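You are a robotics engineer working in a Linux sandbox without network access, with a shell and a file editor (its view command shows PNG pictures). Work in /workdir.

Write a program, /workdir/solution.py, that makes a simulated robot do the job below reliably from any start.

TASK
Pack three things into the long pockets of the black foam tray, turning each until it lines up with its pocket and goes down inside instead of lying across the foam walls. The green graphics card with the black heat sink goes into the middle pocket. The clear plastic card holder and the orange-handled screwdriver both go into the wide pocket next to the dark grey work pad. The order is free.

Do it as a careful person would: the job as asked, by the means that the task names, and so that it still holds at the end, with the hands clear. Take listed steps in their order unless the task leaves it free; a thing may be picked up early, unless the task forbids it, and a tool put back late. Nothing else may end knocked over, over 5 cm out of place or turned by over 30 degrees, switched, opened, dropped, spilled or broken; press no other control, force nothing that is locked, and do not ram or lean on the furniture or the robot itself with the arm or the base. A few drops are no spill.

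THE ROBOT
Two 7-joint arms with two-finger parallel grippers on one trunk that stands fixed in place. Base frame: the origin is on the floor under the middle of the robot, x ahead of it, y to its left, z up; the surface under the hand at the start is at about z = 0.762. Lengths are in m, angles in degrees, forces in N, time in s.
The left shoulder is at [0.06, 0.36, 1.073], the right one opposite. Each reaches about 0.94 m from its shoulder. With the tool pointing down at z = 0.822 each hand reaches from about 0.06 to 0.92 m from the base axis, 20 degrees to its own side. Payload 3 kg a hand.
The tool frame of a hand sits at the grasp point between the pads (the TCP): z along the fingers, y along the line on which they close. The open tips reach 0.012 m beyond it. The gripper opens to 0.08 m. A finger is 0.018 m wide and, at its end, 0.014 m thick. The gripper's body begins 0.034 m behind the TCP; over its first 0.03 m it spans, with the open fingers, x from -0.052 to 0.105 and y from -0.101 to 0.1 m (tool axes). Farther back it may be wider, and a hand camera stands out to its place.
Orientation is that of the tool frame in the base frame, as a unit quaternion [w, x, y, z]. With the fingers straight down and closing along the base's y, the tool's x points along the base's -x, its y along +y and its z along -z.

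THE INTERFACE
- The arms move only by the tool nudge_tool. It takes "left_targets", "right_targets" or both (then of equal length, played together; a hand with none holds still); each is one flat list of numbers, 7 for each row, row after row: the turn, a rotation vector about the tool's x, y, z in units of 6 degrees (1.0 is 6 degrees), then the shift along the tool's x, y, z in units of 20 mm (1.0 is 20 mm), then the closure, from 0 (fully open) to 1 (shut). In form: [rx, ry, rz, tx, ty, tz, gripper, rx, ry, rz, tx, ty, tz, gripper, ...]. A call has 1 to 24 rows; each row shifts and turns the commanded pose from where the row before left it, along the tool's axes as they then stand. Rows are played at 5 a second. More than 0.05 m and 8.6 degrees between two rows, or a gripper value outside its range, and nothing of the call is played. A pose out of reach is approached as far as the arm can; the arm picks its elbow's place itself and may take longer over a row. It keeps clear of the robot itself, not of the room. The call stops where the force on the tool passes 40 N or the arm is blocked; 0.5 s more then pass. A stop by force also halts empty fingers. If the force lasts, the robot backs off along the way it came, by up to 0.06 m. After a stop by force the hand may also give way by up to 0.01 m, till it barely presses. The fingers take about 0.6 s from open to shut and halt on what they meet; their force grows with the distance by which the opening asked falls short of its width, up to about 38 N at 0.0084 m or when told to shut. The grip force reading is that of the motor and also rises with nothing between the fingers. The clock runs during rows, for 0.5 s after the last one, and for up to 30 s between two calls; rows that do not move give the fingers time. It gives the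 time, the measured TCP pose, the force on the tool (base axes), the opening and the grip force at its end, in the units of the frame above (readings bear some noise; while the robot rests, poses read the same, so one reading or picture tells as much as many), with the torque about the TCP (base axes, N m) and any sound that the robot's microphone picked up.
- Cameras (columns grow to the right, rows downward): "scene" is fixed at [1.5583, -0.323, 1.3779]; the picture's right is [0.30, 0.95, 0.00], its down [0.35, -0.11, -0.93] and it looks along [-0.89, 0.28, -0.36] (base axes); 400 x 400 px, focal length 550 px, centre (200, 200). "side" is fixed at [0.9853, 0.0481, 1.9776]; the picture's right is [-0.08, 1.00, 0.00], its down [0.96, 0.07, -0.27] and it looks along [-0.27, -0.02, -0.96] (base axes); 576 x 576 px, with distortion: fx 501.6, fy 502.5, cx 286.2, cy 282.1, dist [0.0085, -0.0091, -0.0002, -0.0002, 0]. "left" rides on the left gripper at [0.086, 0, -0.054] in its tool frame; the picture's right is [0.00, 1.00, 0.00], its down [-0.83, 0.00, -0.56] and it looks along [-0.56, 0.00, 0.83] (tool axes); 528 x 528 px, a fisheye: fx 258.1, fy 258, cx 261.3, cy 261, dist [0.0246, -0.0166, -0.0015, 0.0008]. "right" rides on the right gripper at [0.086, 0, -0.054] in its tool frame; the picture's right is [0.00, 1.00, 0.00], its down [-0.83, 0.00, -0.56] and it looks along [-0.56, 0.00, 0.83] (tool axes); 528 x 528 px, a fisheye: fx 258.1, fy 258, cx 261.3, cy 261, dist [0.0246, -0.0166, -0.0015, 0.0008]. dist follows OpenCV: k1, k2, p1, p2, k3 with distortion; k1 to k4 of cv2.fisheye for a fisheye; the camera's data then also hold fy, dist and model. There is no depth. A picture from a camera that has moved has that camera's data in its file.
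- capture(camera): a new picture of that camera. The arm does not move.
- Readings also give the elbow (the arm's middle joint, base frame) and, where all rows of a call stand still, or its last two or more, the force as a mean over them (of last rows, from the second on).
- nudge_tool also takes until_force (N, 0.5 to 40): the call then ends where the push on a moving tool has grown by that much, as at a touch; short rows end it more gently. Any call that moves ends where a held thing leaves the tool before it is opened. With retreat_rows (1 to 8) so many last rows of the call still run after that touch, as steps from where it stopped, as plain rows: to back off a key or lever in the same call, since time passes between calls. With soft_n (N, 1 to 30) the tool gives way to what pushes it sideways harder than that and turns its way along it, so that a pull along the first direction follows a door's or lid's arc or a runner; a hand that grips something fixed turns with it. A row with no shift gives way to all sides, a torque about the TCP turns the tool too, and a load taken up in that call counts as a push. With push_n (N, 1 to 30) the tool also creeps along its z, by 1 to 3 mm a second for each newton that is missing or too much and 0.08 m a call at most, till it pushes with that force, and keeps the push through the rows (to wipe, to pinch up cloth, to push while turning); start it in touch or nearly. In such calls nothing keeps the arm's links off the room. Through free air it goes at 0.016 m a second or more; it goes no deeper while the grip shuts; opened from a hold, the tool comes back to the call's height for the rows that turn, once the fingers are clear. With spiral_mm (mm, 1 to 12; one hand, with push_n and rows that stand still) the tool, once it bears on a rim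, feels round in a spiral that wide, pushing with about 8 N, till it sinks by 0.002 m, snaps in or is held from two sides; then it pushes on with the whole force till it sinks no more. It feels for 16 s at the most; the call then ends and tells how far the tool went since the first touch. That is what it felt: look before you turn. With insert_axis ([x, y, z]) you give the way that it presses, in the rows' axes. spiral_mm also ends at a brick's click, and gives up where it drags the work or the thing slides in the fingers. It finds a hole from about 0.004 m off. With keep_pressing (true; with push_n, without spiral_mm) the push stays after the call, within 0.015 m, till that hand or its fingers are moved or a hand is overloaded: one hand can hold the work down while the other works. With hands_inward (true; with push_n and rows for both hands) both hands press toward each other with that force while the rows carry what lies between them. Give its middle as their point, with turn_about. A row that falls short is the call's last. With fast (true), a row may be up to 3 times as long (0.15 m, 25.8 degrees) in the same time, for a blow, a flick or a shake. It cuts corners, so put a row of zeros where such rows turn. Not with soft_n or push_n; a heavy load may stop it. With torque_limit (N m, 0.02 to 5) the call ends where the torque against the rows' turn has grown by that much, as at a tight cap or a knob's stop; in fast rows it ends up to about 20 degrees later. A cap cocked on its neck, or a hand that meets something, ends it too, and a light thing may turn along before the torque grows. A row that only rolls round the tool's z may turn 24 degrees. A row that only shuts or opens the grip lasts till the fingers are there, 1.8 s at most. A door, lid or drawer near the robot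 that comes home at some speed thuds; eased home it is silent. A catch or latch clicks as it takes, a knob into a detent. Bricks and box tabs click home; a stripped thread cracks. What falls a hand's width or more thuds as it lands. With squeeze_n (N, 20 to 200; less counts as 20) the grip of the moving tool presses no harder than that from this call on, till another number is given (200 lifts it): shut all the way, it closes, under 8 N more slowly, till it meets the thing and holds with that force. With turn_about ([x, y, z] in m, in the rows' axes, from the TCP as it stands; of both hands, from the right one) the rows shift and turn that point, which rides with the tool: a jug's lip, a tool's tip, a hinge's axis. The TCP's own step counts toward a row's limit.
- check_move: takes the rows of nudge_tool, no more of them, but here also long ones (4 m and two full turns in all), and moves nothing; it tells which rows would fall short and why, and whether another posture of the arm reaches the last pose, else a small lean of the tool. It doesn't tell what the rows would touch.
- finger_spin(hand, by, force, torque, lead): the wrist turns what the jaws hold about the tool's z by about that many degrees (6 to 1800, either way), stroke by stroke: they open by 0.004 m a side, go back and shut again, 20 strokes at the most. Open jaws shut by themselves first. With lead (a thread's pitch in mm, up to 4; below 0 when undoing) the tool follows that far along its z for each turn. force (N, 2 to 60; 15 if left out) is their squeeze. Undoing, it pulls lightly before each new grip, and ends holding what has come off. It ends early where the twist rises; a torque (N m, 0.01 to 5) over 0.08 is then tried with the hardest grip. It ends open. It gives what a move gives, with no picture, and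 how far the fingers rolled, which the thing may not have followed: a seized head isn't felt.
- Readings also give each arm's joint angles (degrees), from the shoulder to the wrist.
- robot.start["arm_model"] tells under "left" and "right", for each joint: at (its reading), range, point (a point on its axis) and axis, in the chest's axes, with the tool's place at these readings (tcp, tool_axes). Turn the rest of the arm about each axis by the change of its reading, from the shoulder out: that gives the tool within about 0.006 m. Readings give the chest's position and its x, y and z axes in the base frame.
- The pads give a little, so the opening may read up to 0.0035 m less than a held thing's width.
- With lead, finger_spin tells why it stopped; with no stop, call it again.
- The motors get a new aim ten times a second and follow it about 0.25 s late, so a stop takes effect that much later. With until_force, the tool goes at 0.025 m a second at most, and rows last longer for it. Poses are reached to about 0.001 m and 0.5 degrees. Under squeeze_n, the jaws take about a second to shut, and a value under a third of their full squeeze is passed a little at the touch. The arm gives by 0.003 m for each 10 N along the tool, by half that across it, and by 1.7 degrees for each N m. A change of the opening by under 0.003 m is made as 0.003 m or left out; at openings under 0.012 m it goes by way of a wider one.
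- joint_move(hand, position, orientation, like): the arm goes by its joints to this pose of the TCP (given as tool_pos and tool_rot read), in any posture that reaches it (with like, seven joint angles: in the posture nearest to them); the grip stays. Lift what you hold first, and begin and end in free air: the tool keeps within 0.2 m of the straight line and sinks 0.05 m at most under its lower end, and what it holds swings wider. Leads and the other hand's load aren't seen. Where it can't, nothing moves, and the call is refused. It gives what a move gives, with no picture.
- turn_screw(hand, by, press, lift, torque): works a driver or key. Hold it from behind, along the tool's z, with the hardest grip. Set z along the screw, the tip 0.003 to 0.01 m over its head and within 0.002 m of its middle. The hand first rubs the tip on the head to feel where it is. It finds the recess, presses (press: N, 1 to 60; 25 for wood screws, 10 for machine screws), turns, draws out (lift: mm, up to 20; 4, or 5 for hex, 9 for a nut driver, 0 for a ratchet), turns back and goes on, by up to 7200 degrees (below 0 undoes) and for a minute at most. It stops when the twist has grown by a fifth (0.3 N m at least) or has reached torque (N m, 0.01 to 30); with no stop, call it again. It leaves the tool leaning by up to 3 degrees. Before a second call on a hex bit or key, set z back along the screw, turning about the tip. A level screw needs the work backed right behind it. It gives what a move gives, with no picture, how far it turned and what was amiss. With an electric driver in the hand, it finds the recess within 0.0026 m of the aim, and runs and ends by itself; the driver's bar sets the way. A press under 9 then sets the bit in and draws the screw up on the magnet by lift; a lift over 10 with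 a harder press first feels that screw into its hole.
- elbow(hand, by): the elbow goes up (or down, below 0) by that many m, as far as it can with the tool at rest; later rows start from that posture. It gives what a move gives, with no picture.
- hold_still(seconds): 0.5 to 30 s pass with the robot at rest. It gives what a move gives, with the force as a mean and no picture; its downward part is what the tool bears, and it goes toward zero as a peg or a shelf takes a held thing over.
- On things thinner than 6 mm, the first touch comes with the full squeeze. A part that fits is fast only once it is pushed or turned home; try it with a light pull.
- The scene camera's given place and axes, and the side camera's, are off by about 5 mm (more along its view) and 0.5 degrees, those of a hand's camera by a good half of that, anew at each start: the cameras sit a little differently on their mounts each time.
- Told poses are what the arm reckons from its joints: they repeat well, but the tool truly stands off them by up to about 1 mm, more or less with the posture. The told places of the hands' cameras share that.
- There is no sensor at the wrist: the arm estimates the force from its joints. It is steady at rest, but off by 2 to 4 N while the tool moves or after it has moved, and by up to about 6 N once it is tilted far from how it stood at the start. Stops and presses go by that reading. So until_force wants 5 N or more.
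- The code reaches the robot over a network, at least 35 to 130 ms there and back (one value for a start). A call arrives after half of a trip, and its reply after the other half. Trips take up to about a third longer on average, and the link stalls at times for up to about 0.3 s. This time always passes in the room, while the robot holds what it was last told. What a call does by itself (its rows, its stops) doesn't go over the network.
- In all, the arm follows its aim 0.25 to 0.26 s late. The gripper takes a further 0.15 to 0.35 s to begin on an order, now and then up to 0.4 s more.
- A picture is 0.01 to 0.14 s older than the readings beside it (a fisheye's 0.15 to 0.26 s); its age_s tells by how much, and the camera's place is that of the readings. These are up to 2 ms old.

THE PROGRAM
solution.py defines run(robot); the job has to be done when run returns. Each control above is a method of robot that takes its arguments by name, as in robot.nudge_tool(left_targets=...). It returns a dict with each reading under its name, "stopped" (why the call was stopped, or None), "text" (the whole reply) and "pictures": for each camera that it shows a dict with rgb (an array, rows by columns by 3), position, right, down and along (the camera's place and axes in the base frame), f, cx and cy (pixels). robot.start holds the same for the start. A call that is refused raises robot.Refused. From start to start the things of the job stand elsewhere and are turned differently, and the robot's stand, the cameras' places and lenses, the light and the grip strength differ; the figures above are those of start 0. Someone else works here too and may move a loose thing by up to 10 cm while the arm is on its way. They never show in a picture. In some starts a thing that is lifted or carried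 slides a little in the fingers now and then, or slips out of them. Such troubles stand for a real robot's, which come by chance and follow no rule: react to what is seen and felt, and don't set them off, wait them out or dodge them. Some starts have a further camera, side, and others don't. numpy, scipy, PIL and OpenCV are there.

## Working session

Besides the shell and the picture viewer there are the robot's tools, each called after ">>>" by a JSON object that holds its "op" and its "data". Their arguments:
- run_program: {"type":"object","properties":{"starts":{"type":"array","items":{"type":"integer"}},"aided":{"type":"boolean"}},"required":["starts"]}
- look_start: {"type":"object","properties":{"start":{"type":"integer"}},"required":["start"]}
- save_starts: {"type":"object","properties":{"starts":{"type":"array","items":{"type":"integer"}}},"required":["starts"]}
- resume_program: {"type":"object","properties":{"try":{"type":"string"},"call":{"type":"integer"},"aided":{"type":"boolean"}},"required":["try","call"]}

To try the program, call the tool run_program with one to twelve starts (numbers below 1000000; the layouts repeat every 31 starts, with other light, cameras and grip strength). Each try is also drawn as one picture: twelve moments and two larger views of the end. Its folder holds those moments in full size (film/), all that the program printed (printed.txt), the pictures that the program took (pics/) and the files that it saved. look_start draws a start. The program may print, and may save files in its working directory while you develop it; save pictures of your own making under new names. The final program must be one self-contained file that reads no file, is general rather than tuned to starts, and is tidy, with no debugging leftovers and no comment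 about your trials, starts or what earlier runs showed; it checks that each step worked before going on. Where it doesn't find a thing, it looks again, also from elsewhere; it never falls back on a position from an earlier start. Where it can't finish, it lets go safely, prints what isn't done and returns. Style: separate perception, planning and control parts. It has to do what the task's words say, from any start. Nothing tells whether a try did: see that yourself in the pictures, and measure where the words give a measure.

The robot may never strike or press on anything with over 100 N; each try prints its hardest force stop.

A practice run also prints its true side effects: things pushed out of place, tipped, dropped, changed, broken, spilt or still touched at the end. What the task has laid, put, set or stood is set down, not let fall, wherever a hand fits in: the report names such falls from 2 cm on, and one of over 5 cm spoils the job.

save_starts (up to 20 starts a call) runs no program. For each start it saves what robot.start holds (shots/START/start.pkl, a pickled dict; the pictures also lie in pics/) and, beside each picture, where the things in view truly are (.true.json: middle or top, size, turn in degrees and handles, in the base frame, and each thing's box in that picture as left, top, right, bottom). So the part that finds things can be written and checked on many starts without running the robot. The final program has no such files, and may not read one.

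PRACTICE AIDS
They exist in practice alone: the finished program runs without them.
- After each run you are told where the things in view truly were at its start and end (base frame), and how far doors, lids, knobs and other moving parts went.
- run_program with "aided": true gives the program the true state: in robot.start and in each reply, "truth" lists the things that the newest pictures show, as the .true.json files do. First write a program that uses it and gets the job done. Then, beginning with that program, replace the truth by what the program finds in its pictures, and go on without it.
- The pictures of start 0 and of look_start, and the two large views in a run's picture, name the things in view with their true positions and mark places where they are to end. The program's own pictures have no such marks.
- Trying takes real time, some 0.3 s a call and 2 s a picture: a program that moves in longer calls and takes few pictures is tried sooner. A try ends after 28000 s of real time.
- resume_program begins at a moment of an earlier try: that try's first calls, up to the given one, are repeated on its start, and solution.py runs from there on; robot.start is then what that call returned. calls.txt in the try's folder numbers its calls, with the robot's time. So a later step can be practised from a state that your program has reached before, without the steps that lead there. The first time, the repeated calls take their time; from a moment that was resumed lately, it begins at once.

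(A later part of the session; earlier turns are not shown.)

```bash
cd /workdir; cat src/d_plan.py
```

```text
# ======================================================================================
# Planning
# ======================================================================================
# Choices are ranked by costs: about 1 is a slight risk, infinity rules a choice out.

BACK_OFF = shift(z=-0.06)  # from a grasp to the pose from which the hand looks at it
HAND_GAP = 0.003  # left between the gripper and the foam when a thing is let go
SAG = 0.03  # room left under a carried thing, which may slide and turn in the fingers
LEAST_RELEASE = 0.006  # by so much the fingers open at least to let go
REGRIP_COST = 3.0
CROWDING = np.array([np.inf, 3.0, 1.5, 0.6, 0.2, 0.05, 0.0])  # by the number of margins kept


def crowding(gaps, needed=-0.001):
    """Cost of coming near the terrain sideways."""
    return CROWDING[(gaps >= needed).sum(-1)]


class Arm:
    """Kinematics of one arm, with balls that cover its links."""
    STRAIGHTEST = np.radians(28)  # the elbow is not stretched farther

    def __init__(self, start, side):
        model, chest = start["arm_model"][side], compose(np.transpose(start["chest axes"]), start["chest position"])
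        self.home, self.limits = np.radians(model["at"]), np.radians(model["range"])
        self.limits[3, 0] = self.STRAIGHTEST
        self.pivots, self.axes = apply(chest, np.array(model["point"])), np.array(model["axis"]) @ chest[:3, :3].T
        self.axes /= np.linalg.norm(self.axes, axis=1, keepdims=True)
        self.tool = chest @ compose(Rotation.from_matrix(np.transpose(model["tool_axes"])).as_matrix(), model["tcp"])
        self.frame = np.eye(4)  # of the robot's base
        self.wrist = apply(inverse(self.tool), self.pivots[4:5])[0]
        straight = self.links(np.where(np.arange(7) == 3, self.STRAIGHTEST, self.home)[None])[0, 4]
        self.span = np.linalg.norm(apply(straight, self.pivots[4:5]) - self.pivots[1])
        self.cover(-1 if side == "left" else 1)

    def cover(self, inward):
        shoulder, upper, elbow, wrist = self.pivots[1:5]
        along = self.axes[4] * np.sign(self.axes[4] @ (wrist - elbow))
        across, down = inward * self.axes[5], self.tool[:3, 2]
        flange = self.tool[:3, 3] + self.wrist[2] * down
        balls = [(2, upper, 0.065), (3, elbow - 0.055 * self.axes[3], 0.06), (3, elbow + 0.055 * self.axes[3], 0.06),
                 (4, wrist - 0.3 * along, 0.06), (4, wrist - 0.22 * along, 0.06),
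                 (4, wrist - 0.17 * along + 0.04 * across, 0.05), (4, wrist - 0.12 * along + 0.085 * across, 0.04),
                 (4, wrist - 0.07 * along + 0.085 * across, 0.04), (4, wrist + 0.075 * across, 0.058),
                 (5, wrist, 0.055), (5, (wrist + flange) / 2, 0.05), (5, flange - 0.03 * down, 0.052),
                 (5, flange + 0.01 * down, 0.05), (6, flange + 0.055 * down, 0.047)]
        self.ball_links, self.ball_middles, radii = (np.array(column) for column in zip(*balls))
        underside = [(0, 0, -1)] + [(np.cos(a) * np.cos(dip), np.sin(a) * np.cos(dip), -np.sin(dip))
                                    for dip in (0, 0.75) for a in np.arange(8) * np.pi / 4]
        self.ball_skins = radii[:, None, None] * np.array(underside)

    @property
    def shoulder(self):
        return apply(self.frame, self.pivots[1:2])[0]

    def links(self, joints):
        """How each link has moved from the home posture: (n, 7, 4, 4)."""
        turns = Rotation.from_rotvec(((joints - self.home)[..., None] * self.axes).reshape(-1, 3))
        turns = turns.as_matrix().reshape(-1, 7, 3, 3)
        moves = compose(turns, self.pivots - (turns @ self.pivots[..., None])[..., 0])
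        moves[:, 0] = self.frame @ moves[:, 0]
        for joint in range(1, 7):
            moves[:, joint] = moves[:, joint - 1] @ moves[:, joint]
        return moves

    def solve(self, joints, tools, rounds):
        """Damped least squares from the given joints; gives the joints and whether they reach."""
        for remaining in range(rounds, -1, -1):
            links = self.links(joints)
            now = links[:, 6] @ self.tool
            error = np.hstack([(tools - now)[:, :3, 3], rotation_between(now, tools)])
            reached = np.linalg.norm(error * (1, 1, 1, 0.1, 0.1, 0.1), axis=1) < 0.0007
            if reached.all() or not remaining:
                return joints, reached
            axes = (links[..., :3, :3] @ self.axes[..., None])[..., 0]
            pivots = (links[..., :3, :3] @ self.pivots[..., None])[..., 0] + links[..., :3, 3]
            rates = np.concatenate([np.cross(axes, now[:, None, :3, 3] - pivots), axes], 2)
            damped = rates.transpose(0, 2, 1) @ rates + 1e-4 * np.eye(6)
            step = (rates @ np.linalg.solve(damped, error[..., None]))[..., 0]
            step *= np.minimum(1, 0.35 / (np.abs(step).max(1, keepdims=True) + 1e-9))
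            joints = np.clip(joints + step, *self.limits.T)

    def swivel(self, joints):
        """By how many degrees the elbow is swung aside from its highest place."""
        links = self.links(joints[None])[0]
        elbow, wrist = (apply(links[i], self.pivots[i:i + 1])[0] - self.shoulder for i in (3, 4))
        normal, level = np.cross(wrist, elbow), np.cross(wrist, (0, 0, 1))
        return np.degrees(np.arccos(min(1, normal @ level / np.linalg.norm(normal) / np.linalg.norm(level))))

    def outlook(self, tools):
        """Without solving: the spare reach at these poses, and about how the last joint stands."""
        x, y, z = ((self.shoulder - tools[..., None, :3, 3]) @ tools[..., :3, :3])[..., 0, :].T
        spare = self.span - np.hypot(np.hypot(x, y) - np.hypot(*self.wrist[:2]), z - self.wrist[2])
        roll = self.home[6] - (self.axes[6] @ self.tool[:3, 2]) * (np.arctan2(y, x) - np.arctan2(*self.wrist[1::-1]))
        return spare, self.limits[6].mean() + wrapped(roll - self.limits[6].mean())

    def strain(self, tools):
        """Cost of poses near the end of the reach or of the last joint's range."""
        spare, roll = self.outlook(tools)
        turn_left = np.degrees(np.minimum(roll - self.limits[6, 0], self.limits[6, 1] - roll))
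        cost = 2 * np.maximum(0, 1 - spare / 0.02) ** 2 + 2 * np.maximum(0, 1 - turn_left / 45) ** 2
        return np.where((spare > 0) & (turn_left > 8) & (tilt(tools) < 58), cost, np.inf)

    def crowding(self, joints, terrain):
        links = self.links(joints)[:, self.ball_links]
        middles = (links[..., :3, :3] @ self.ball_middles[..., None])[..., 0] + links[..., :3, 3]
        skins = (middles[:, :, None] + self.ball_skins).reshape(len(joints), -1, 3)
        return 3 * crowding(terrain.gaps(skins), 0.005)

    def usual_joints(self, tools):
        """Joints from which solving for these poses leads to the posture with the elbow up."""
        home_way, ways = self.tool[:3, 3] - self.pivots[1], (inverse(self.frame) @ tools)[:, :3, 3] - self.pivots[1]
        joints = np.tile(self.home, (len(ways), 1))
        joints[:, 0] += self.axes[0, 2] * (np.arctan2(ways[:, 1], ways[:, 0]) - np.arctan2(home_way[1], home_way[0]))
        joints[:, 6] = self.outlook(tools)[1]
        return joints

    def posture_cost(self, terrain, stages, joints):
        """Cost of the links coming near the terrain while the tool goes through these poses."""
        joints = self.usual_joints(stages[0]) if joints is None else np.tile(joints, (len(stages[0]), 1))
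        cost = np.zeros(len(joints))
        for tools in stages:
            joints, reached = self.solve(joints, tools, 14)
            cost = np.maximum(cost, np.where(reached, self.crowding(joints, terrain), np.inf))
        return cost


def with_postures(arm, terrain, costs, count, *stages, joints=None):
    """The costs with those of the arm's posture; all but the `count` cheapest are ruled out.

    The arm comes from the given joints or, with none, stands in its usual posture."""
    best = np.argsort(costs)[:count]
    best = best[np.isfinite(costs[best])]
    total = np.full(len(costs), np.inf)
    if len(best):
        total[best] = costs[best] + arm.posture_cost(terrain, [stage[best] for stage in stages], joints)
    return total


def plan_route(arm, joints, start, goal, points, terrain, headroom):
    """A way up, across and down for the tool and the points that ride on it, with room to spare under them.

    Gives its legs, each with whether it is well clear of everything; or None."""
    twist = rotation_between(start, goal)
    spins = (twist[2], twist[2] - 2 * np.pi * np.sign(twist[2])) if abs(twist[2]) > 0.5 else (twist[2],)
    routes, costs = [], []
    shares = np.linspace(0, 1, 29)[:, None]
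    for spin, lift, pull in itertools.product(spins, (None, 0.0, 0.02, 0.05, 0.1, 0.18, 0.28), (0.0, 0.06, 0.18)):
        ends = np.array([start, goal])
        if lift is not None:
            rises = ends[:, 2, 3].max() + lift - ends[:, 2, 3]
            inward = (arm.shoulder - ends[:, :3, 3]) * (1, 1, 0)
            ends[:, :3, 3] += rises[:, None] * ((0, 0, 1) + 5 * pull * inward)
        across = blend(ends[0], compose(turn("z", np.degrees(-spin))[:3, :3] @ goal[:3, :3], ends[1, :3, 3]), shares)
        across[:, :3, :3] = Rotation.from_rotvec(shares * (0, 0, spin)).as_matrix() @ across[:, :3, :3]
        inward = (arm.shoulder - across[14, :3, 3]) * (1, 1, 0)
        across[:, :3, 3] += pull * np.sin(np.pi * shares) * inward / np.linalg.norm(inward)
        route = np.vstack([blend(start, ends[0], np.arange(6) / 6), across, blend(ends[1], goal, np.arange(1, 7) / 6)])
        routes.append(route)
        costs.append(4 * distance_between(route[1:], route[:-1]).sum() + 0.3 * abs(spin))
    routes, costs = np.array(routes), np.array(costs)
    gaps = terrain.room(routes, points)
    kept = (gaps >= MARGINS[TIGHT:] + headroom).sum(-1)
    start_allows = np.minimum(gaps[:, :1, 0], 0) - 0.001
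    costs += np.where(gaps[..., 0] >= start_allows, (len(MARGINS) - 1 - kept) ** 1.5 * 0.2, np.inf).sum(1)
    tracked, posture = np.tile(joints, (len(routes), 1)), []
    for tools in routes.transpose(1, 0, 2, 3)[1:]:
        tracked, reached = arm.solve(tracked, tools, 4)
        posture.append(np.minimum(arm.crowding(tracked, terrain), 40))
        costs += np.where(reached, 0.3 * posture[-1], np.inf)
    costs[(np.array(posture)[6:] >= 40).any(0)] = np.inf
    best = costs.argmin()
    if not np.isfinite(costs[best]):
        return None
    clear = (kept[best] >= ROOMY) & (np.r_[0, np.array(posture)[:, best]] < 1)
    return [(routes[best, leg], clear[leg].all()) for leg in (slice(0, 7), slice(6, 35), slice(34, 41))]


def plan_look(arms, tools_now, terrain, targets, earlier=()):
    """The arm and the tool pose for a good view of the target points, unlike the earlier ones."""
    middle = (targets.min(0) + targets.max(0)) / 2
    usual = 0.13 + 1.0 * np.linalg.norm(targets - middle, axis=1).max()
    tools, costs = [], []
    for yaw, slant, lean, factor in itertools.product(range(0, 360, 15), (10, 25, 40), (0, 15), (0.8, 1.0, 1.3)):
        eye = middle + factor * usual * (turn("z", yaw) @ turn("y", -slant))[:3, 2]
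        attitude = (turn("z", yaw) @ turn("y", -lean) @ DOWN)[:3, :3]
        tools.append(compose(attitude, eye - attitude @ CAMERA_PLACE))
        costs.append(2 * abs(factor - 1) + ((slant - lean - 15) / 30) ** 2 + lean / 40
                     + sum(4 * max(0, 1 - np.linalg.norm(eye - other) / 0.15) for other in earlier))
    tools = np.array(tools)
    costs = np.array(costs) + 6 * terrain.hides(apply(tools, CAMERA_PLACE[None])[:, 0], targets).mean(1)
    rays = apply(inverse(tools), targets) - CAMERA_PLACE
    aslant = np.degrees(np.arccos(rays @ CAMERA_AXIS / np.linalg.norm(rays, axis=-1)))
    costs += 20 * ((aslant > 42) | (rays[..., 0] < -1.1 * rays[..., 2])).mean(1)
    costs += 10 * crowding(terrain.room(tools, hand_points(OPEN)), 0.04)
    choices = []
    for side, arm in arms.items():
        effort = distance_between(tools_now[side], tools) + degrees_between(tools_now[side], tools) / 150
        total = with_postures(arm, terrain, costs + effort + arm.strain(tools), 60, tools)
        choices.append((total.min(), side, tools[total.argmin()]))
    cost, side, tool = min(choices, key=lambda choice: choice[0])
    return (side, tool) if np.isfinite(cost) else None


def pick_costs(arm, terrain, tools, openings):
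    """Cost of coming in to each of these grasp poses with the fingers open so far."""
    costs = np.maximum(arm.strain(tools), arm.strain(tools @ BACK_OFF))
    for opening in np.unique(openings):
        chosen = np.isfinite(costs) & (openings == opening)
        way_in = tools[chosen, None] @ blend(np.eye(4), BACK_OFF, (0, 0.2, 0.5, 1))
        costs[chosen] += crowding(terrain.room(way_in, hand_points(opening)).min(1))
    return costs


def plan_picks(arm, now, terrain, thing, pose, failed):
    """The grasps by which an arm, whose tool is at `now`, can take the thing; cheapest first.

    failed: tool poses at which grasps have failed; the like of them are shunned."""
    tools = pose @ np.array([grasp.pose for grasp in thing.grasps])
    costs = pick_costs(arm, terrain, tools, np.array([grasp.opening for grasp in thing.grasps]))
    costs += np.minimum(1.5, 10 * distance_between(now, tools @ BACK_OFF) + degrees_between(now, tools) / 30)
    for tool in failed:
        unlike = np.hypot(distance_between(tool, tools) / 0.03, degrees_between(tool, tools) / 20)
        costs += 4 * np.maximum(0, 1 - unlike)
    costs = with_postures(arm, terrain, costs + [grasp.cost for grasp in thing.grasps], 200, tools @ BACK_OFF, tools)
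    return [(costs[i], thing.grasps[i]) for i in np.argsort(costs) if np.isfinite(costs[i])]


def plan_lift(terrain, thing, pose, tool):
    """The tool pose to which a thing just gripped is lifted: straight back, or out from under the pad too."""
    ends = np.array([shift(-out) @ tool @ BACK_OFF for out in steps((0, 0.07), 0.01)])
    is_free = terrain.room(ends @ inverse(tool) @ pose, thing.points)[:, 0] > -0.001
    return ends[is_free.argmax()]


@dataclass
class Placement:
    cost: float
    hover: np.ndarray  # tool pose from which the thing is lowered
    tool: np.ndarray  # tool pose at which it is let go
    pose: np.ndarray  # of the thing then
    numbers: np.ndarray = None  # those from which plan_packing made it


def plan_packing(arm, terrain, clutter, thing, held, width, earlier=None, joints=None):
    """The best way to lay a thing, held at this pose in the tool, in its pocket; or None.

    Seven numbers tell a way: how far along the pocket, to which side, the thing's yaw, pitch and
    roll, its swing between the pads, and which end comes first. They are bred from random ones
    or from the `earlier` ones."""
    flat = thing.rests[thing.rest_for(held)]
    attitudes = np.array([flat, ABOUT @ flat])
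    low, high = np.array([0, -1, -10, -22, -22, 0, 0]), np.array([0.25, 1, 10, 22, 22, thing.swing, 1.99])
    hand = hand_points(width + LEAST_RELEASE + 0.004)
    fingers = finger_sections(width + 0.004).reshape(-1, 3)

    def judge(numbers):
        along, aside, *_, swing, end = numbers.T
        poses = turn("ZYX", numbers[:, 2:5]) @ attitudes[end.astype(int)]
        tools = poses @ inverse(turn("y", np.sign(held[0, 0]) * swing[:, None]) @ held)
        entering = np.hstack([apply(poses, thing.corners), apply(tools, fingers)])
        least, most = entering.min(1), entering.max(1)
        play = np.maximum(0, (np.ptp(thing.pocket) - (most - least)[:, 1]) / 2 - 0.005)
        moves = np.stack([0.006 + along - least[:, 0],
                          np.mean(thing.pocket) - (least + most)[:, 1] / 2 + aside * play,
                          POCKET_FLOOR - least[:, 2]], 1)
        poses[:, :3, 3] += moves
        tools[:, :3, 3] += moves
        hopeful = arm.outlook(tools)[0] > -0.005
        numbers, poses, tools = numbers[hopeful], poses[hopeful], tools[hopeful]
        own_gaps = terrain.room(poses, thing.points)
        gaps = np.minimum(own_gaps, terrain.room(tools, hand) - HAND_GAP)
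        poses, tools = raised(poses, -gaps[:, 0]), raised(tools, -gaps[:, 0])
        hovers = raised(poses @ inverse(held), FOAM_TOP + SAG + 0.02 - apply(poses, thing.corners)[..., 2].min(1))
        fall = (apply(poses, thing.middle[None]) - apply(flat, thing.middle[None]))[:, 0, 2] - POCKET_FLOOR
        points = apply(poses, thing.points)
        perch = (points[..., 2] - terrain.above(points, TIGHT)).max(1) - POCKET_FLOOR
        covered = clutter.query(points[:, ::2, :2], distance_upper_bound=0.004)[0] < 1
        costs = sum([(fall / 0.025) ** 2 + np.where(fall < 0.043, 0, 50),
                     (perch / 0.013) ** 2 + 5 * covered.mean(1),
                     (own_gaps - gaps)[:, 0] / 0.015,  # how far it is held off what it is to lie on
                     0.1 * crowding(gaps, gaps[:, :1] - 0.004) + crowding(terrain.room(hovers, hand)),
                     4 * numbers[:, 0] + ((numbers[:, 1:6] / (2, 10, 30, 16, 45)) ** 2).sum(1),
                     0.7 * np.maximum(arm.strain(tools), arm.strain(hovers))])
        costs = with_postures(arm, terrain, costs, 60, hovers, tools, joints=joints)
        return [Placement(costs[i], hovers[i], tools[i], poses[i], numbers[i]) for i in np.where(np.isfinite(costs))[0]]

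    if earlier is None:
        numbers = RANDOM.uniform(low, high, (1500, 7))
        numbers[:, 1:5] *= RANDOM.uniform(0, 1, (1500, 4)) ** (1, 2, 0.5, 1)
    else:
        numbers = earlier + RANDOM.normal(0, 0.04, (300, 7)) * (high - low) * (np.arange(7) < 6)
    best = []
    for scatter in (0.12, 0.07, 0.04, 0.02, 0.0):
        best = sorted(best + judge(np.clip(numbers, low, high)), key=lambda placement: placement.cost)[:12]
        if not best:
            return None
        numbers = np.repeat([placement.numbers for placement in best], 300 // len(best), 0)
        numbers[:, :6] += RANDOM.normal(0, scatter, (len(numbers), 6)) * (high - low)[:6]
    return best[0] if best[0].cost < 20 else None


def is_on_bench(thing, poses):
    (near, far), (end, _) = BENCH
    x, y, z = np.moveaxis(apply(poses, thing.corners), -1, 0)
    return ((x > near + 0.03) & (x < far) & (y > end + 0.04)).all(-1) & (abs(z.min(-1) - BENCH_TOP) < 0.002)


def bench_spots(thing, rest):
    """Poses in which a thing may be laid on the bench for a new grip, all in the rest with this number."""
    (near, far), (end, _) = BENCH
    spots = pose_grid(grid((near + 0.08, far - 0.07), (end + 0.1, 0.35), 0.04, BENCH_TOP), thing.rests[rest],
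                      np.arange(0, 360, 20)).astype(float)
    return spots[is_on_bench(thing, spots)]


def laying_costs(arm, terrain, thing, spots, held, width):
    """Cost of laying the thing, held at this pose in the tool, at each of the spots."""
    tools = spots @ inverse(held)
    return (pick_costs(arm, terrain, tools, np.full(len(spots), min(OPEN, width + 0.02)))
            + 10 * crowding(terrain.room(spots, thing.points), -0.003))


def plan_laying(arm, terrain, thing, held, width, near):
    """A way to lay a held thing on the bench, as near as may be to the pose `near`; or None."""
    spots = bench_spots(thing, thing.rest_for(held))
    if is_on_bench(thing, near):
        spots = np.vstack([spots, near[None]])
    tools = raised(spots @ inverse(held), 0.001)
    costs = (laying_costs(arm, terrain, thing, spots, held, width)
             + 40 * distance_between(near, spots) + degrees_between(near, spots) / 15)
    costs = with_postures(arm, terrain, costs, 60, tools @ BACK_OFF, tools)
    best = costs.argmin()
    if not np.isfinite(costs[best]):
        return None
    return Placement(costs[best], tools[best] @ BACK_OFF, tools[best], spots[best])


def plan_descent(terrain, placement, held, width):
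    """Tool poses from the hover to the release: down, then the swing between the pads, if any."""
    unswung, shares = placement.pose @ inverse(held), np.linspace(0, 1, 25)
    way = np.vstack([blend(placement.hover, unswung, shares), blend(unswung, placement.tool, shares[2::2])])
    return raised(way, np.clip(HAND_GAP - terrain.room(way, hand_points(width))[:, 0], 0.0005, 0.03))


@dataclass
class Transfer:
    """Take the thing by this grasp and pack it or, with a spot, lay it there for a new grip."""
    cost: float
    side: str
    grasp: Grasp
    placement: Placement = None
    spot: np.ndarray = None


def plan_transfer(arms, tools_now, terrain, clutter, thing, pose, packings, failed):
    """The best next move for a thing that lies at this pose, or None.

    packings: a store of the placements already worked out for it on this terrain."""
    def packing(side, grasp):
        key = side, grasp.squared.tobytes()
        if key not in packings:
            packings[key] = plan_packing(arms[side], terrain, clutter, thing, inverse(grasp.squared), grasp.width)
        return packings[key]

    def distinct(ranked, count):
        first = {}
        for cost, grasp in ranked:
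            first.setdefault(grasp.squared.tobytes(), (cost, grasp))
        return list(first.values())[:count]

    @functools.cache
    def promising_spots(rest):
        """The best spots on the bench, each with the cost of getting there and of packing from there."""
        spots = bench_spots(thing, rest)
        costs = np.full(len(spots), np.inf)
        grasps = sorted((grasp for grasp in thing.grasps if thing.rest_for(inverse(grasp.squared)) == rest),
                        key=lambda grasp: grasp.cost)
        for side, (cost, grasp) in itertools.product(arms, distinct([(grasp.cost, grasp) for grasp in grasps], 10)):
            if packing(side, grasp):
                costs = np.minimum(costs, cost + packing(side, grasp).cost + pick_costs(
                    arms[side], terrain, spots @ grasp.pose, np.full(len(spots), grasp.opening)))
        costs += 3 * distance_between(pose, spots) + degrees_between(pose, spots) / 200
        best = np.argsort(costs)[:300]
        return spots[best], costs[best]

    picks = [(side, *pick) for side, arm in arms.items()
             for pick in distinct(plan_picks(arm, tools_now[side], terrain, thing, pose, failed), 8)]
    choices = [Transfer(cost + packing(side, grasp).cost, side, grasp, packing(side, grasp))
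               for side, cost, grasp in picks if packing(side, grasp)]
    if min((choice.cost for choice in choices), default=np.inf) > REGRIP_COST + 2:
        for side, cost, grasp in picks:
            held = inverse(grasp.squared)
            spots, onward = promising_spots(thing.rest_for(held))
            costs = onward + laying_costs(arms[side], terrain, thing, spots, held, grasp.width)
            costs = with_postures(arms[side], terrain, costs, 30, spots @ grasp.squared)
            choices.append(Transfer(cost + costs.min() + REGRIP_COST, side, grasp, spot=spots[costs.argmin()]))
    best = min(choices, key=lambda choice: choice.cost, default=None)
    return best if best and np.isfinite(best.cost) else None
```

```bash
cd /workdir; cat src/e_ctrl.py; cat dev/footer.py
```

```text
# ======================================================================================
# Control
# ======================================================================================

POCKET_FLOORS = np.vstack([grid((0.03, 0.27), (low + 0.02, high - 0.02), 0.04, POCKET_FLOOR + 0.005)
                           for low, high in (WIDE_POCKET, MIDDLE_POCKET)])
# Where a lost thing is looked for, one look for each.
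SEARCH_STRETCHES = [grid((-0.3, -0.05), (-0.1, 0.2), 0.05, BENCH_TOP + 0.01),
                    grid((-0.3, -0.05), (0.2, 0.5), 0.05, BENCH_TOP + 0.01),
                    grid((-0.3, -0.05), (0.5, 0.7), 0.05, BENCH_TOP + 0.01),
                    grid((0.0, 0.3), (-0.2, 0.14), 0.05, FOAM_TOP),
                    grid((0.03, 0.3), (-0.17, -0.11), 0.03, POCKET_FLOOR + 0.01),
                    grid((0.03, 0.3), (-0.03, 0.03), 0.03, POCKET_FLOOR + 0.01),
                    grid((-0.02, 0.05), (0.12, 0.45), 0.05, PAD_TOP + 0.01)]


class Trouble(Exception):
    """A step did not go as planned."""


def is_near(a, b):
    return distance_between(a, b) < 0.025 and degrees_between(a, b) < 17


def paced(way, metres, degrees, gentle_end=0.0):
    """Poses along a way, one for each row: at most so far apart, and closer toward both ends."""
    efforts = np.maximum(distance_between(way[:-1], way[1:]) / metres, degrees_between(way[:-1], way[1:]) / degrees)
    marks = np.r_[0, np.cumsum(efforts + 1e-9)]
    stops, left = [], marks[-1]
    while left > 0.01:
        stops.append(marks[-1] - left)
        left -= min(1.0, 0.35 * len(stops), 0.3 + 0.35 * max(0.0, left - gentle_end / metres))
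    stops = np.array(stops[1:] + [marks[-1]])
    after = np.clip(np.searchsorted(marks, stops), 1, len(marks) - 1)
    return blend(way[after - 1], way[after], (stops - marks[after - 1]) / (marks[after] - marks[after - 1]))


class Hand:
    """One arm with its gripper and camera."""

    def __init__(self, robot, readings, side):
        self.robot, self.readings, self.side = robot, readings, side
        self.arm = Arm(robot.start, side)
        self.closure = 0.0
        self.gripped = None  # width of what it holds
        self.load, self.held = None, None  # the thing that it has lifted, and its pose in the tool
        self.parked = False
        self.told_mount = inverse(self.pose) @ self.camera_pose(robot.start["pictures"][side])
        self.mount = find_mount(robot.start["pictures"][side], self.told_mount)

    def reading(self, name):
        return np.array(self.readings[f"{self.side}_{name}"], float)

    @property
    def pose(self):
        attitude = Rotation.from_quat(np.roll(self.reading("tool_rot"), -1)).as_matrix()
        return self.arm.frame @ compose(attitude, self.reading("tool_pos"))

    @property
    def width(self):
        return float(self.reading("width"))

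    @property
    def joints(self):
        return np.radians(self.reading("joint angles"))

    def camera_pose(self, picture):
        axes = np.transpose([picture[name] for name in ("right", "down", "along")])
        return self.arm.frame @ compose(Rotation.from_matrix(axes).as_matrix(), picture["position"])

    def view(self, picture):
        tool = self.camera_pose(picture) @ inverse(self.told_mount)
        return View(picture, tool @ self.mount, tool, self.width).mask_hand()

    def look(self):
        return self.view(self.robot.capture(camera=self.side)["pictures"][self.side])

    def sees_load(self, view):
        """Whether the view shows how the load sits in the fingers; if so, that pose is kept."""
        held, score = fit_held(self.load, view, self.held)
        if score > HELD_SEEN:
            self.held = held
        return score > HELD_SEEN

    def take(self, control, **arguments):
        """Use one of the robot's controls and keep its readings; gives why it stopped, or None."""
        try:
            self.readings.update(control(**arguments))
        except self.robot.Refused as refusal:
            raise Trouble(f"a move was refused: {refusal}") from refusal
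        if self.gripped and self.width < 0.8 * self.gripped:
            self.gripped = None
            raise Trouble("it has slipped")
        return self.readings["stopped"]

    def play(self, poses, **options):
        """Go through the poses, a row for each; gives why the robot stopped, or None."""
        self.parked = False
        for first in range(0, len(poses), 24):
            chain = np.vstack([self.pose[None], poses[first:first + 24]])
            moves = inverse(chain[:-1]) @ chain[1:]
            turns = np.degrees(Rotation.from_matrix(moves[:, :3, :3]).as_rotvec())
            rows = np.c_[turns / 6, moves[:, :3, 3] / 0.02, np.full(len(moves), self.closure)]
            options[f"{self.side}_targets"] = rows.ravel().tolist()
            stopped = self.take(self.robot.nudge_tool, **options)
            if stopped:
                return stopped
        return None

    def glide(self, way):
        """Go along a way through free air."""
        poses = paced(np.vstack([self.pose[None], way]), *((0.03, 6) if self.gripped else (0.04, 7)))
        stopped = self.play(np.vstack([poses, poses[-1:]]))
        if stopped or distance_between(self.pose, way[-1]) > 0.01:
            raise Trouble(f"the {self.side} hand did not get through: {stopped or 'out of reach'}")

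    def creep(self, way, slack=0.004, gentle_end=0.0, force=7):
        """Go slowly along a way till its end or a touch; whether the tool has come within `slack` of the end.

        A stop short of that is tried once more, since the force reading is a rough one."""
        for _ in range(2):
            stopped = self.play(paced(np.vstack([self.pose[None], way]), 0.005, 2, gentle_end), until_force=force)
            if distance_between(self.pose, way[-1]) < slack:
                return True
            if not stopped or "blocked" in stopped:
                break
            passed = np.argmin(distance_between(self.pose, way) + degrees_between(self.pose, way) / 400)
            way = way[min(len(way) - 1, passed + 1):]
        return False

    def back_out(self, goal):
        """Draw the empty fingers out to a pose, narrowing them if they bind."""
        for force in (12, 18, 25):
            if self.creep(goal[None], slack=0.01, force=force):
                return
            self.open(max(self.width - 0.004, 0.013))
        raise Trouble(f"the {self.side} hand is stuck")

    def raise_elbow(self):
        """Undo the sideways drift of the elbow that long moves of the tool bring about."""
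        if self.arm.swivel(self.joints) > 12:
            self.take(self.robot.elbow, hand=self.side, by=0.2)

    def open(self, width):
        self.gripped, self.closure = None, float(np.clip(1 - width / OPEN, 0, 1))
        if abs(self.width - width) > 0.002:
            self.play(self.pose[None])

    def shut(self):
        """Shut the fingers; gives the width of what they hold, or None."""
        self.gripped, self.closure = None, 1.0
        self.play(self.pose[None])
        self.gripped = self.width if self.width > 0.001 else None
        return self.gripped


class Packer:
    """Does the job, and keeps what is known about where the things lie."""

    def __init__(self, robot):
        readings = dict(robot.start)
        self.hands = {side: Hand(robot, readings, side) for side in ("left", "right")}
        self.arms = {side: hand.arm for side, hand in self.hands.items()}
        self.things = [graphics_card(), screwdriver(), card_holder()]
        self.poses = {}  # where each thing was last seen or is expected
        self.seen = set()  # the things whose pose a picture has borne out since they were last handled
        self.clutter = None
        self.failed_grasps = []
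        self.search_eyes = []  # from where the thing at hand has been looked for
        self.first_pictures = robot.start["pictures"]

    # ---- knowledge

    def terrain(self, without=None):
        return Terrain([(thing, pose) for thing, pose in self.poses.items() if thing is not without])

    def terrain_under(self, thing):
        """The terrain with those things that were laid down before this one."""
        return Terrain(itertools.takewhile(lambda lying: lying[0] is not thing, self.poses.items()))

    def tools(self):
        return {side: hand.pose for side, hand in self.hands.items()}

    def rebase(self, tray, views):
        """Make the frame in which all is reckoned that of the tray, just found at this pose."""
        change = inverse(tray)
        for arm in self.arms.values():
            arm.frame = change @ arm.frame
        for view in views:
            view.camera, view.tool = change @ view.camera, change @ view.tool
        self.poses = {thing: change @ pose for thing, pose in self.poses.items()}

    def unload(self, hand):
        """Expect a hand's load on top of whatever lies under it now."""
        thing, hand.load = hand.load, None
        del self.poses[thing]
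        self.poses[thing] = self.terrain().lay(hand.pose @ hand.held, thing.points)

    def sight(self, thing, views, everywhere=False, slants=LEVEL):
        """Find a thing in the views, about where it is expected or everywhere; whether it shows."""
        terrain, expected = self.terrain_under(thing), self.poses.get(thing)
        area = WORK_AREA if everywhere or expected is None else expected[:2, 3:] + (-0.14, 0.14)
        pose, score = best_fit(thing, views, terrain, guess_lying(thing, views, terrain, *area, slants))
        likely = expected is None and pose is not None and lies_in_the_open(thing, pose)
        if expected is not None:
            near_pose, near_score = best_fit(thing, views, terrain, [expected])
            if near_score > max(thing.sure_score - BENEFIT_OF_DOUBT, score - 0.1):
                pose, score, likely = near_pose, near_score, True
        if score < thing.sure_score - likely * BENEFIT_OF_DOUBT:
            return False
        self.poses[thing] = pose
        self.seen.add(thing)
        return True

    def is_done(self, thing):
        return thing in self.seen and is_packed(thing, self.poses[thing])

    # ---- moving about

    def travel(self, hand, goal):
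        """Take a hand, and what it holds, to a pose in free air."""
        points, headroom = hand_points(hand.width), 0.0
        if hand.load:
            points, headroom = np.vstack([points, apply(hand.held, hand.load.points)]), SAG
        route = plan_route(hand.arm, hand.joints, hand.pose, goal, points, self.terrain(hand.load), headroom)
        if route is None:
            raise Trouble(f"there is no free way for the {hand.side} hand")
        for way, clear in route:
            if distance_between(way[0], way[-1]) < 0.0005 and degrees_between(way[0], way[-1]) < 0.3:
                continue
            if clear:
                hand.glide(way[1:])
            elif not hand.creep(way[1:]):
                raise Trouble(f"the {hand.side} hand has touched something on its way")
        hand.raise_elbow()

    def park(self, hand):
        if not hand.parked:
            self.travel(hand, hand.arm.frame @ shift(0.33, 0.45 if hand.side == "left" else -0.42, 1.16) @ DOWN)
            hand.parked = True

    def hand_for_work(self, side):
        """The hand on that side, once the other one is out of its way."""
        self.park(self.hands["left" if side == "right" else "right"])
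        return self.hands[side]

    def look_at(self, targets, earlier=()):
        """A view of the target points, from elsewhere than the earlier places of the camera."""
        choice = plan_look(self.arms, self.tools(), self.terrain(), targets, earlier)
        if choice is None:
            raise Trouble("no hand can get a view")
        hand = self.hand_for_work(choice[0])
        self.travel(hand, choice[1])
        hand.open(OPEN)
        return hand.look()

    # ---- finding

    def survey(self):
        """Find the tray, the things and what already lies in the pockets."""
        views = [hand.view(self.first_pictures[side]) for side, hand in self.hands.items()]
        tray = find_tray(views)
        for change in (shift(z=0.07), shift(-0.08, 0, 0.03), shift(0.12)):
            if tray is None:
                for hand in self.hands.values():
                    hand.creep((change @ hand.pose)[None])
                views = [hand.look() for hand in self.hands.values()]
                tray = find_tray(views)
        if tray is None:
            raise Trouble("the tray is not to be seen")
        self.rebase(tray, views)
        for thing in self.things:
            self.sight(thing, views)
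        views = []
        for _ in range(3):
            views.append(self.look_at(POCKET_FLOORS, [view.camera[:3, 3] for view in views]))
            tray = tray_offset(views[-1])
            if tray is not None:
                self.rebase(tray, views)
                self.clutter = cKDTree(find_clutter(views[-1])[:, :2])
                for thing in self.things:
                    self.sight(thing, views[-1:])
                return
        raise Trouble("the pockets are not to be seen from close by")

    def search(self, thing):
        """Look for a thing from several places, first where it is expected, till it shows."""
        stretches, closer_looks = list(SEARCH_STRETCHES), 0
        if thing in self.poses:
            expected = self.poses[thing]
            stretches.sort(key=lambda points: np.linalg.norm(points - expected[:3, 3], axis=1).min())
            around = grid(*(expected[:2, 3:] + (-0.08, 0.08)), 0.04)
            around[:, 2] = 0.02 - BARE_STATION.above(around, SHRUNK)
            around = around[around[:, 2] < PAD_TOP + 0.03]
            closer_looks = 2 if len(around) else 0
            stretches = [around] * closer_looks + stretches
        for number, targets in enumerate(stretches):
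            try:
                view = self.look_at(targets, self.search_eyes)
            except Trouble:
                continue
            self.search_eyes.append(view.camera[:3, 3])
            if self.sight(thing, [view], everywhere=number > 0):
                return True
            if number < closer_looks and self.sight(thing, [view], slants=SLANTS):
                return True
        return False

    # ---- handling

    def close_in(self, thing):
        """Bring a hand just above the thing, for a grasp planned on a look from about there."""
        terrain, packings, looked_from = self.terrain(thing), {}, None
        for _ in range(5):
            transfer = plan_transfer(self.arms, self.tools(), terrain, self.clutter, thing, self.poses[thing],
                                     packings, self.failed_grasps)
            self.seen.discard(thing)
            if transfer is None:
                raise Trouble("no hand can take it as it lies")
            hand, hover = self.hand_for_work(transfer.side), self.poses[thing] @ transfer.grasp.pose @ BACK_OFF
            self.travel(hand, hover)
            hand.open(transfer.grasp.opening)
            if looked_from is not None and is_near(looked_from, hover):
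                return hand, transfer
            if not self.sight(thing, [hand.look()]):
                raise Trouble("it is no longer where it was")
            looked_from = hand.pose
        raise Trouble("its place is not sure")

    def pick(self, hand, thing, grasp):
        """Go in, shut the fingers on the thing and lift it."""
        tool = self.poses[thing] @ grasp.pose
        there = hand.creep(blend(tool @ BACK_OFF, tool, np.linspace(0.1, 1, 12)), gentle_end=0.005)
        if not (there and hand.shut() and abs(hand.gripped - grasp.width) < 0.006):
            self.failed_grasps.append(tool)
            hand.open(grasp.opening)
            hand.back_out(tool @ BACK_OFF)
            raise Trouble("the fingers have not got it")
        lifted = plan_lift(BARE_STATION, thing, self.poses[thing], tool)
        if not hand.creep(blend(hand.pose, lifted, np.linspace(0.1, 1, 10)), slack=0.01, force=12):
            self.failed_grasps.append(tool)
            raise Trouble("it is caught on something")
        hand.load, hand.held = thing, inverse(grasp.squared)

    def put_in_pocket(self, hand, placement):
        """Carry the hand's load over its pocket, look at it and at the rims there, and lower it in."""
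        terrain, misses = self.terrain(hand.load), 0
        for _ in range(8):
            view = hand.look()
            if not hand.sees_load(view):
                raise Trouble("it does not sit in the fingers as it should")
            placement = self.replan(hand, terrain, view, placement)
            self.travel(hand, placement.hover)
            if not is_near(view.tool, placement.hover):
                continue
            if self.lower(hand, terrain, placement):
                return
            self.clutter = cKDTree(np.vstack([self.clutter.data, apply(placement.pose, hand.load.skin)[:, :2]]))
            placement, misses = replace(placement, numbers=None), misses + 1
            if misses == 3:
                break
        raise Trouble("it does not go down into the pocket")

    def put_on_bench(self, hand, spot):
        """Lay the hand's load on the bench, as near as may be to the given pose."""
        terrain = self.terrain(hand.load)
        for _ in range(2):
            hand.sees_load(hand.look())
            placement = plan_laying(hand.arm, terrain, hand.load, hand.held, hand.gripped, spot)
            if placement is None:
                raise Trouble("there is no place for it on the bench")
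            self.travel(hand, placement.hover)
            if self.lower(hand, terrain, placement):
                return
        raise Trouble("it does not go down on the bench")

    def replan(self, hand, terrain, view, placement):
        """The placement for the load as it is held now; from over the pocket, the rims are sighted anew."""
        joints = None
        if is_near(view.tool, placement.hover):
            view.mask_held(apply(hand.held, hand.load.skin))
            hand.arm.frame = shift(y=-rims_offset(view)) @ hand.arm.frame
            joints = hand.joints
        task = hand.arm, terrain, self.clutter, hand.load, hand.held, hand.gripped
        placement = plan_packing(*task, placement.numbers, joints) or plan_packing(*task, None, joints)
        if placement is None:
            raise Trouble("it cannot be packed as it is held")
        return placement

    def lower(self, hand, terrain, placement):
        """Lower the load from the hover and let go, or go back up if it does not get down; whether it has."""
        thing, descent = hand.load, plan_descent(terrain, placement, hand.held, hand.gripped)
        if not hand.creep(descent, slack=0.012, gentle_end=0.006):
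            hand.creep(descent[:1])
            return False
        self.unload(hand)
        self.poses[thing] = placement.pose
        self.let_go(hand, placement.hover)
        return True

    def let_go(self, hand, hover):
        """Open as far as there is room, and draw the fingers out toward the hover pose."""
        widths = np.minimum(hand.gripped + np.array([0.022, 0.016, 0.012, 0.009]), OPEN)
        fingers = np.array([finger_points(width + 0.006) for width in widths])
        roomy = BARE_STATION.gaps(apply(hand.pose, fingers))[:, 0] > -0.003
        hand.open(widths[roomy.argmax()] if roomy.any() else hand.gripped + LEAST_RELEASE)
        hand.back_out(compose(hand.pose[:3, :3], hover[:3, 3]))

    def set_down(self, hand):
        """Lower what a hand holds till it meets something or the gripper nearly does, and let go."""
        hover = hand.pose
        room = BARE_STATION.room(hover, hand_points(hand.width + LEAST_RELEASE))[0] - HAND_GAP
        hand.creep(raised(hover, -max(room, 0.001))[None], slack=0.02, gentle_end=0.02)
        self.let_go(hand, hover)

    def free_hands(self):
        """Lay whatever a hand still holds on the bench, or else right under it, and lift the hands off the work."""
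        for hand in self.hands.values():
            with contextlib.suppress(Trouble):
                if hand.load and hand.gripped:
                    self.put_on_bench(hand, self.poses[hand.load])
            if hand.load:
                self.unload(hand)
            with contextlib.suppress(Trouble):
                if hand.closure == 1.0 and hand.shut():
                    self.set_down(hand)
            with contextlib.suppress(Trouble):
                rise = FOAM_TOP + 0.03 - hand.pose[2, 3]
                if rise > 0.01 and BARE_STATION.room(hand.pose, hand_points(hand.width))[-1] < 0.02:
                    hand.back_out(raised(hand.pose, rise))
                if hand.closure == 1.0 and not hand.gripped:
                    hand.open(0.03)

    def pack(self, thing):
        """Move a thing, by as many grips as it takes, till it is seen in its pocket."""
        for _ in range(9):
            try:
                if thing not in self.seen and not self.search(thing):
                    print(f"The {thing.name} is not to be found.")
                    return
                if self.is_done(thing):
                    return
                hand, transfer = self.close_in(thing)
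                self.pick(hand, thing, transfer.grasp)
                self.search_eyes.clear()
                if transfer.placement:
                    self.put_in_pocket(hand, transfer.placement)
                else:
                    self.put_on_bench(hand, transfer.spot)
                hand.open(OPEN)
                self.sight(thing, [hand.look()])
            except Trouble as trouble:
                print(f"Trouble with the {thing.name}: {trouble}.")
                self.free_hands()

    def run(self):
        self.survey()
        for _ in range(3):
            for thing in self.things:
                self.pack(thing)
            view = self.look_at(POCKET_FLOORS)
            for thing in self.things:
                self.sight(thing, [view])
            if all(self.is_done(thing) for thing in self.things):
                return


def run(robot):
    packer = Packer(robot)
    try:
        packer.run()
    except Trouble as trouble:
        print(f"Stopped: {trouble}.")
    for hand in packer.hands.values():
        try:
            packer.park(hand)
        except Trouble as trouble:
            print(f"Could not draw back: {trouble}.")
    left = [thing.name for thing in packer.things if not packer.is_done(thing)]
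    print(f"Not packed: {', '.join(left)}." if left else "All three things are packed.")


# ---------------- development only ----------------
import pickle as _pk, time as _tm, traceback as _tb
_LOG=[]; _ST={}; _OUT=[]; _print=print
def print(*a):
    s=' '.join(map(str,a)); _OUT.append(s)
    if not s.startswith(('[','   ')) or 'left the tool' in s or 'blocked' in s or 'its limit' in s or 'sound' in s.lower(): _print(s[:400] if 'Traceback' not in s else s[-900:])
def _d(p): return 'None' if p is None else f"{(p[:3,3]*1000).round(1).tolist()} ypr{Rotation.from_matrix(p[:3,:3]).as_euler('ZYX',degrees=True).round(1).tolist()}"
def _wrap(obj,name,fmt):
    f=obj[name] if isinstance(obj,dict) else getattr(obj,name)
    def g(*a,**k):
        t=_tm.process_time()
        try: r=f(*a,**k)
        except Trouble as e:
            print(f"   !! {name}: {e}"); raise
        m=fmt(r,*a,**k)
        if m: print(f"[{_ST['r'].get('time_s',0):.0f}s c{_ST['n']}] {name}: {m} ({_tm.process_time()-t:.1f})")
        return r
    if isinstance(obj,dict): obj[name]=g
    else: setattr(obj,name,g)
class _Rob:
    def __init__(s,r): s.r=r; s.start=r.start; s.Refused=r.Refused; _ST['r']=r.start; _ST['n']=0
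    def __getattr__(s,n):
        def g(**k):
            r=_drop(s.r,k) if n=='nudge_tool' else None
            r=r or getattr(s.r,n)(**k); _ST['n']+=1
            if n=='capture': _ST['truth']=r.get('truth')
            else:
                _ST['r']=r
                if r.get('stopped'):
                    h=k.get('hand','left' if 'left_targets' in k else 'right')
                    print(f"   stop c{_ST['n']}: {r['stopped'][8:80]} F {r[h+'_contact_force']} w {r[h+'_width']} z {r[h+'_tool_pos'][2]}")
                snd=[l for l in r.get('text','').split('\n') if 'sound' in l.lower()]
                if snd: print('   ',snd)
            return r
        return g
DROP=dict(name=None,n=0); ONLY=None
#CONFIG
_DR=np.random.default_rng()
def _drop(rob,k):
    if not DROP['n'] or _ST.get('thing')!=DROP['name']: return
    side='left' if 'left_targets' in k else 'right'; h=_ST['p'].hands[side]
    if not h.gripped: return
    if 'mode' not in DROP:
        DROP['mode']=_DR.choice(DROP.get('modes',['cross','cross','cross','high','hover'])); DROP['x']=_DR.uniform(-.11,.03); DROP['z0']=h.pose[2,3]
    rows=np.reshape(k[side+'_targets'],(-1,7)).copy(); p=h.pose
    for i,r in enumerate(rows):
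        p0=p; p=p@compose(Rotation.from_rotvec(np.radians(6*r[:3])).as_matrix(),r[3:6]*.02); m=DROP['mode']
        if (m=='cross' and p[0,3]>DROP['x'] and p[2,3]>.89) or (m=='high' and p[2,3]>.91) or (m=='hover' and p[0,3]>0 and p0[2,3]>.9>=p[2,3]):
            rows[i:,6]=1-(h.gripped+.014)/.08; k=dict(k); k[side+'_targets']=rows[:i+4].ravel().tolist(); rob.nudge_tool(**k)
            rob.nudge_tool(**{side+'_targets':[0,0,0,0,0,0,rows[i,6]]*3})
            print('DROP',m,_d(p@inverse(DOWN))); DROP['n']-=1; del DROP['mode']
            return rob.nudge_tool(**{side+'_targets':[0,0,0,0,0,0,1]})
_pack=Packer.pack
def _pk2(s,t):
    _ST['thing']=t.name
    if ONLY and t.name not in ONLY: return
    _pack(s,t)
Packer.pack=_pk2
def _look(v,hand):
    _LOG.append(dict(n=_ST['n'],side=hand.side,picture=v.picture,camera=v.camera,tool=v.tool,width=v.width,frame=hand.arm.frame,truth=_ST.get('truth'),poses={t.name:p for t,p in _ST['p'].poses.items()},gripped=hand.gripped))
    return f"#{len(_LOG)-1} {hand.side} tool {_d(v.tool@inverse(DOWN))} q {np.degrees(hand.joints).round().tolist()}"
G=globals()
_wrap(Hand,'look',_look)
_wrap(G,'find_tray',lambda r,*a:_d(r)); _wrap(G,'tray_offset',lambda r,v,*d:_d(r)+(f" sc {match(TRAY,[v],r[None],.0012)[0]:.2f}" if r is not None else ''))
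_fl=fit_lying; _SC=[]
def fit_lying(*a,**k):
    r=_fl(*a,**k); _SC.append(r); return r
def _sight(r,s,t,v,**k):
    sc=[round(float(x[1]),2) for x in _SC]; _SC.clear()
    if _LOG: _LOG[-1].setdefault('fits',{})[t.name]=(s.poses.get(t),r,max(sc+[0]))
    return f"{t.name} {r} {_d(s.poses.get(t))} {sc}"
_wrap(Packer,'sight',_sight)
def _ch(r,t,v,held):
    _LOG[-1]['held']=(t.name,r[0]); return f"{t.name} change {_d(r[0]@inverse(held))} [{r[1]:.2f}] w {v.width}"
_wrap(G,'fit_held',_ch)
_wrap(G,'plan_transfer',lambda r,*a:'None' if r is None else f"{r.side} cost {r.cost:.1f} grasp {_d(r.grasp.pose@inverse(DOWN))} open {r.grasp.opening} spot {_d(r.spot)}")
_wrap(G,'plan_descent',lambda r,t,p,*a:f"cost {p.cost:.1f} thing {_d(p.pose)} tool {_d(p.tool@inverse(DOWN))} swing {None if p.numbers is None else round(p.numbers[5])}")
_wrap(Hand,'creep',lambda r,h,w,**k:f"{r} short {distance_between(h.pose,w[-1])*1000:.1f} F {h.reading('contact_force').tolist()} w {h.width}" if distance_between(h.pose,w[-1])>0.002 or 'gentle_end' in k else None)
_wrap(G,'rims_offset',lambda r,v:f'{r*1000:.1f}')
_re=Hand.raise_elbow; _pr=plan_route
def plan_route(arm,joints,*a):
    r=_pr(arm,joints,*a); q=joints[None]
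    if r:
        for way,_ in r:
            for t in way[1:]: q,_=arm.solve(q,t[None],4)
    _ST['pq']=q[0]; return r
def _raise(h):
    q=h.joints; t=_ST['r']['time_s']; p=h.pose; _re(h)
    if abs(h.joints-q).max()>0 or abs(_ST['pq']-q).max()>.15: print(f"[{t:.0f}s] elbow {h.side} pred {np.degrees(_ST['pq']).round().tolist()} real {np.degrees(q).round().tolist()} sw {h.arm.swivel(q):.0f} -> {np.degrees(h.joints).round().tolist()} sw {h.arm.swivel(h.joints):.0f} dt {_ST['r']['time_s']-t:.1f} moved {distance_between(p,h.pose)*1000:.1f}")
Hand.raise_elbow=_raise
_wrap(Hand,'shut',lambda r,h:f"w {h.width}")
_run=run; _pi=Packer.__init__
def _init(s,r): _ST['p']=s; _pi(s,r)
Packer.__init__=_init
def run(robot):
    try: _run(_Rob(robot))
    except Exception: print(_tb.format_exc())
    finally:
        print('time',_ST['r'].get('time_s'),'calls',_ST['n'],'cpu',round(_tm.process_time())); _pk.dump(_LOG,open('log.pkl','wb')); open('trace.txt','w').write('\n'.join(_OUT))
```

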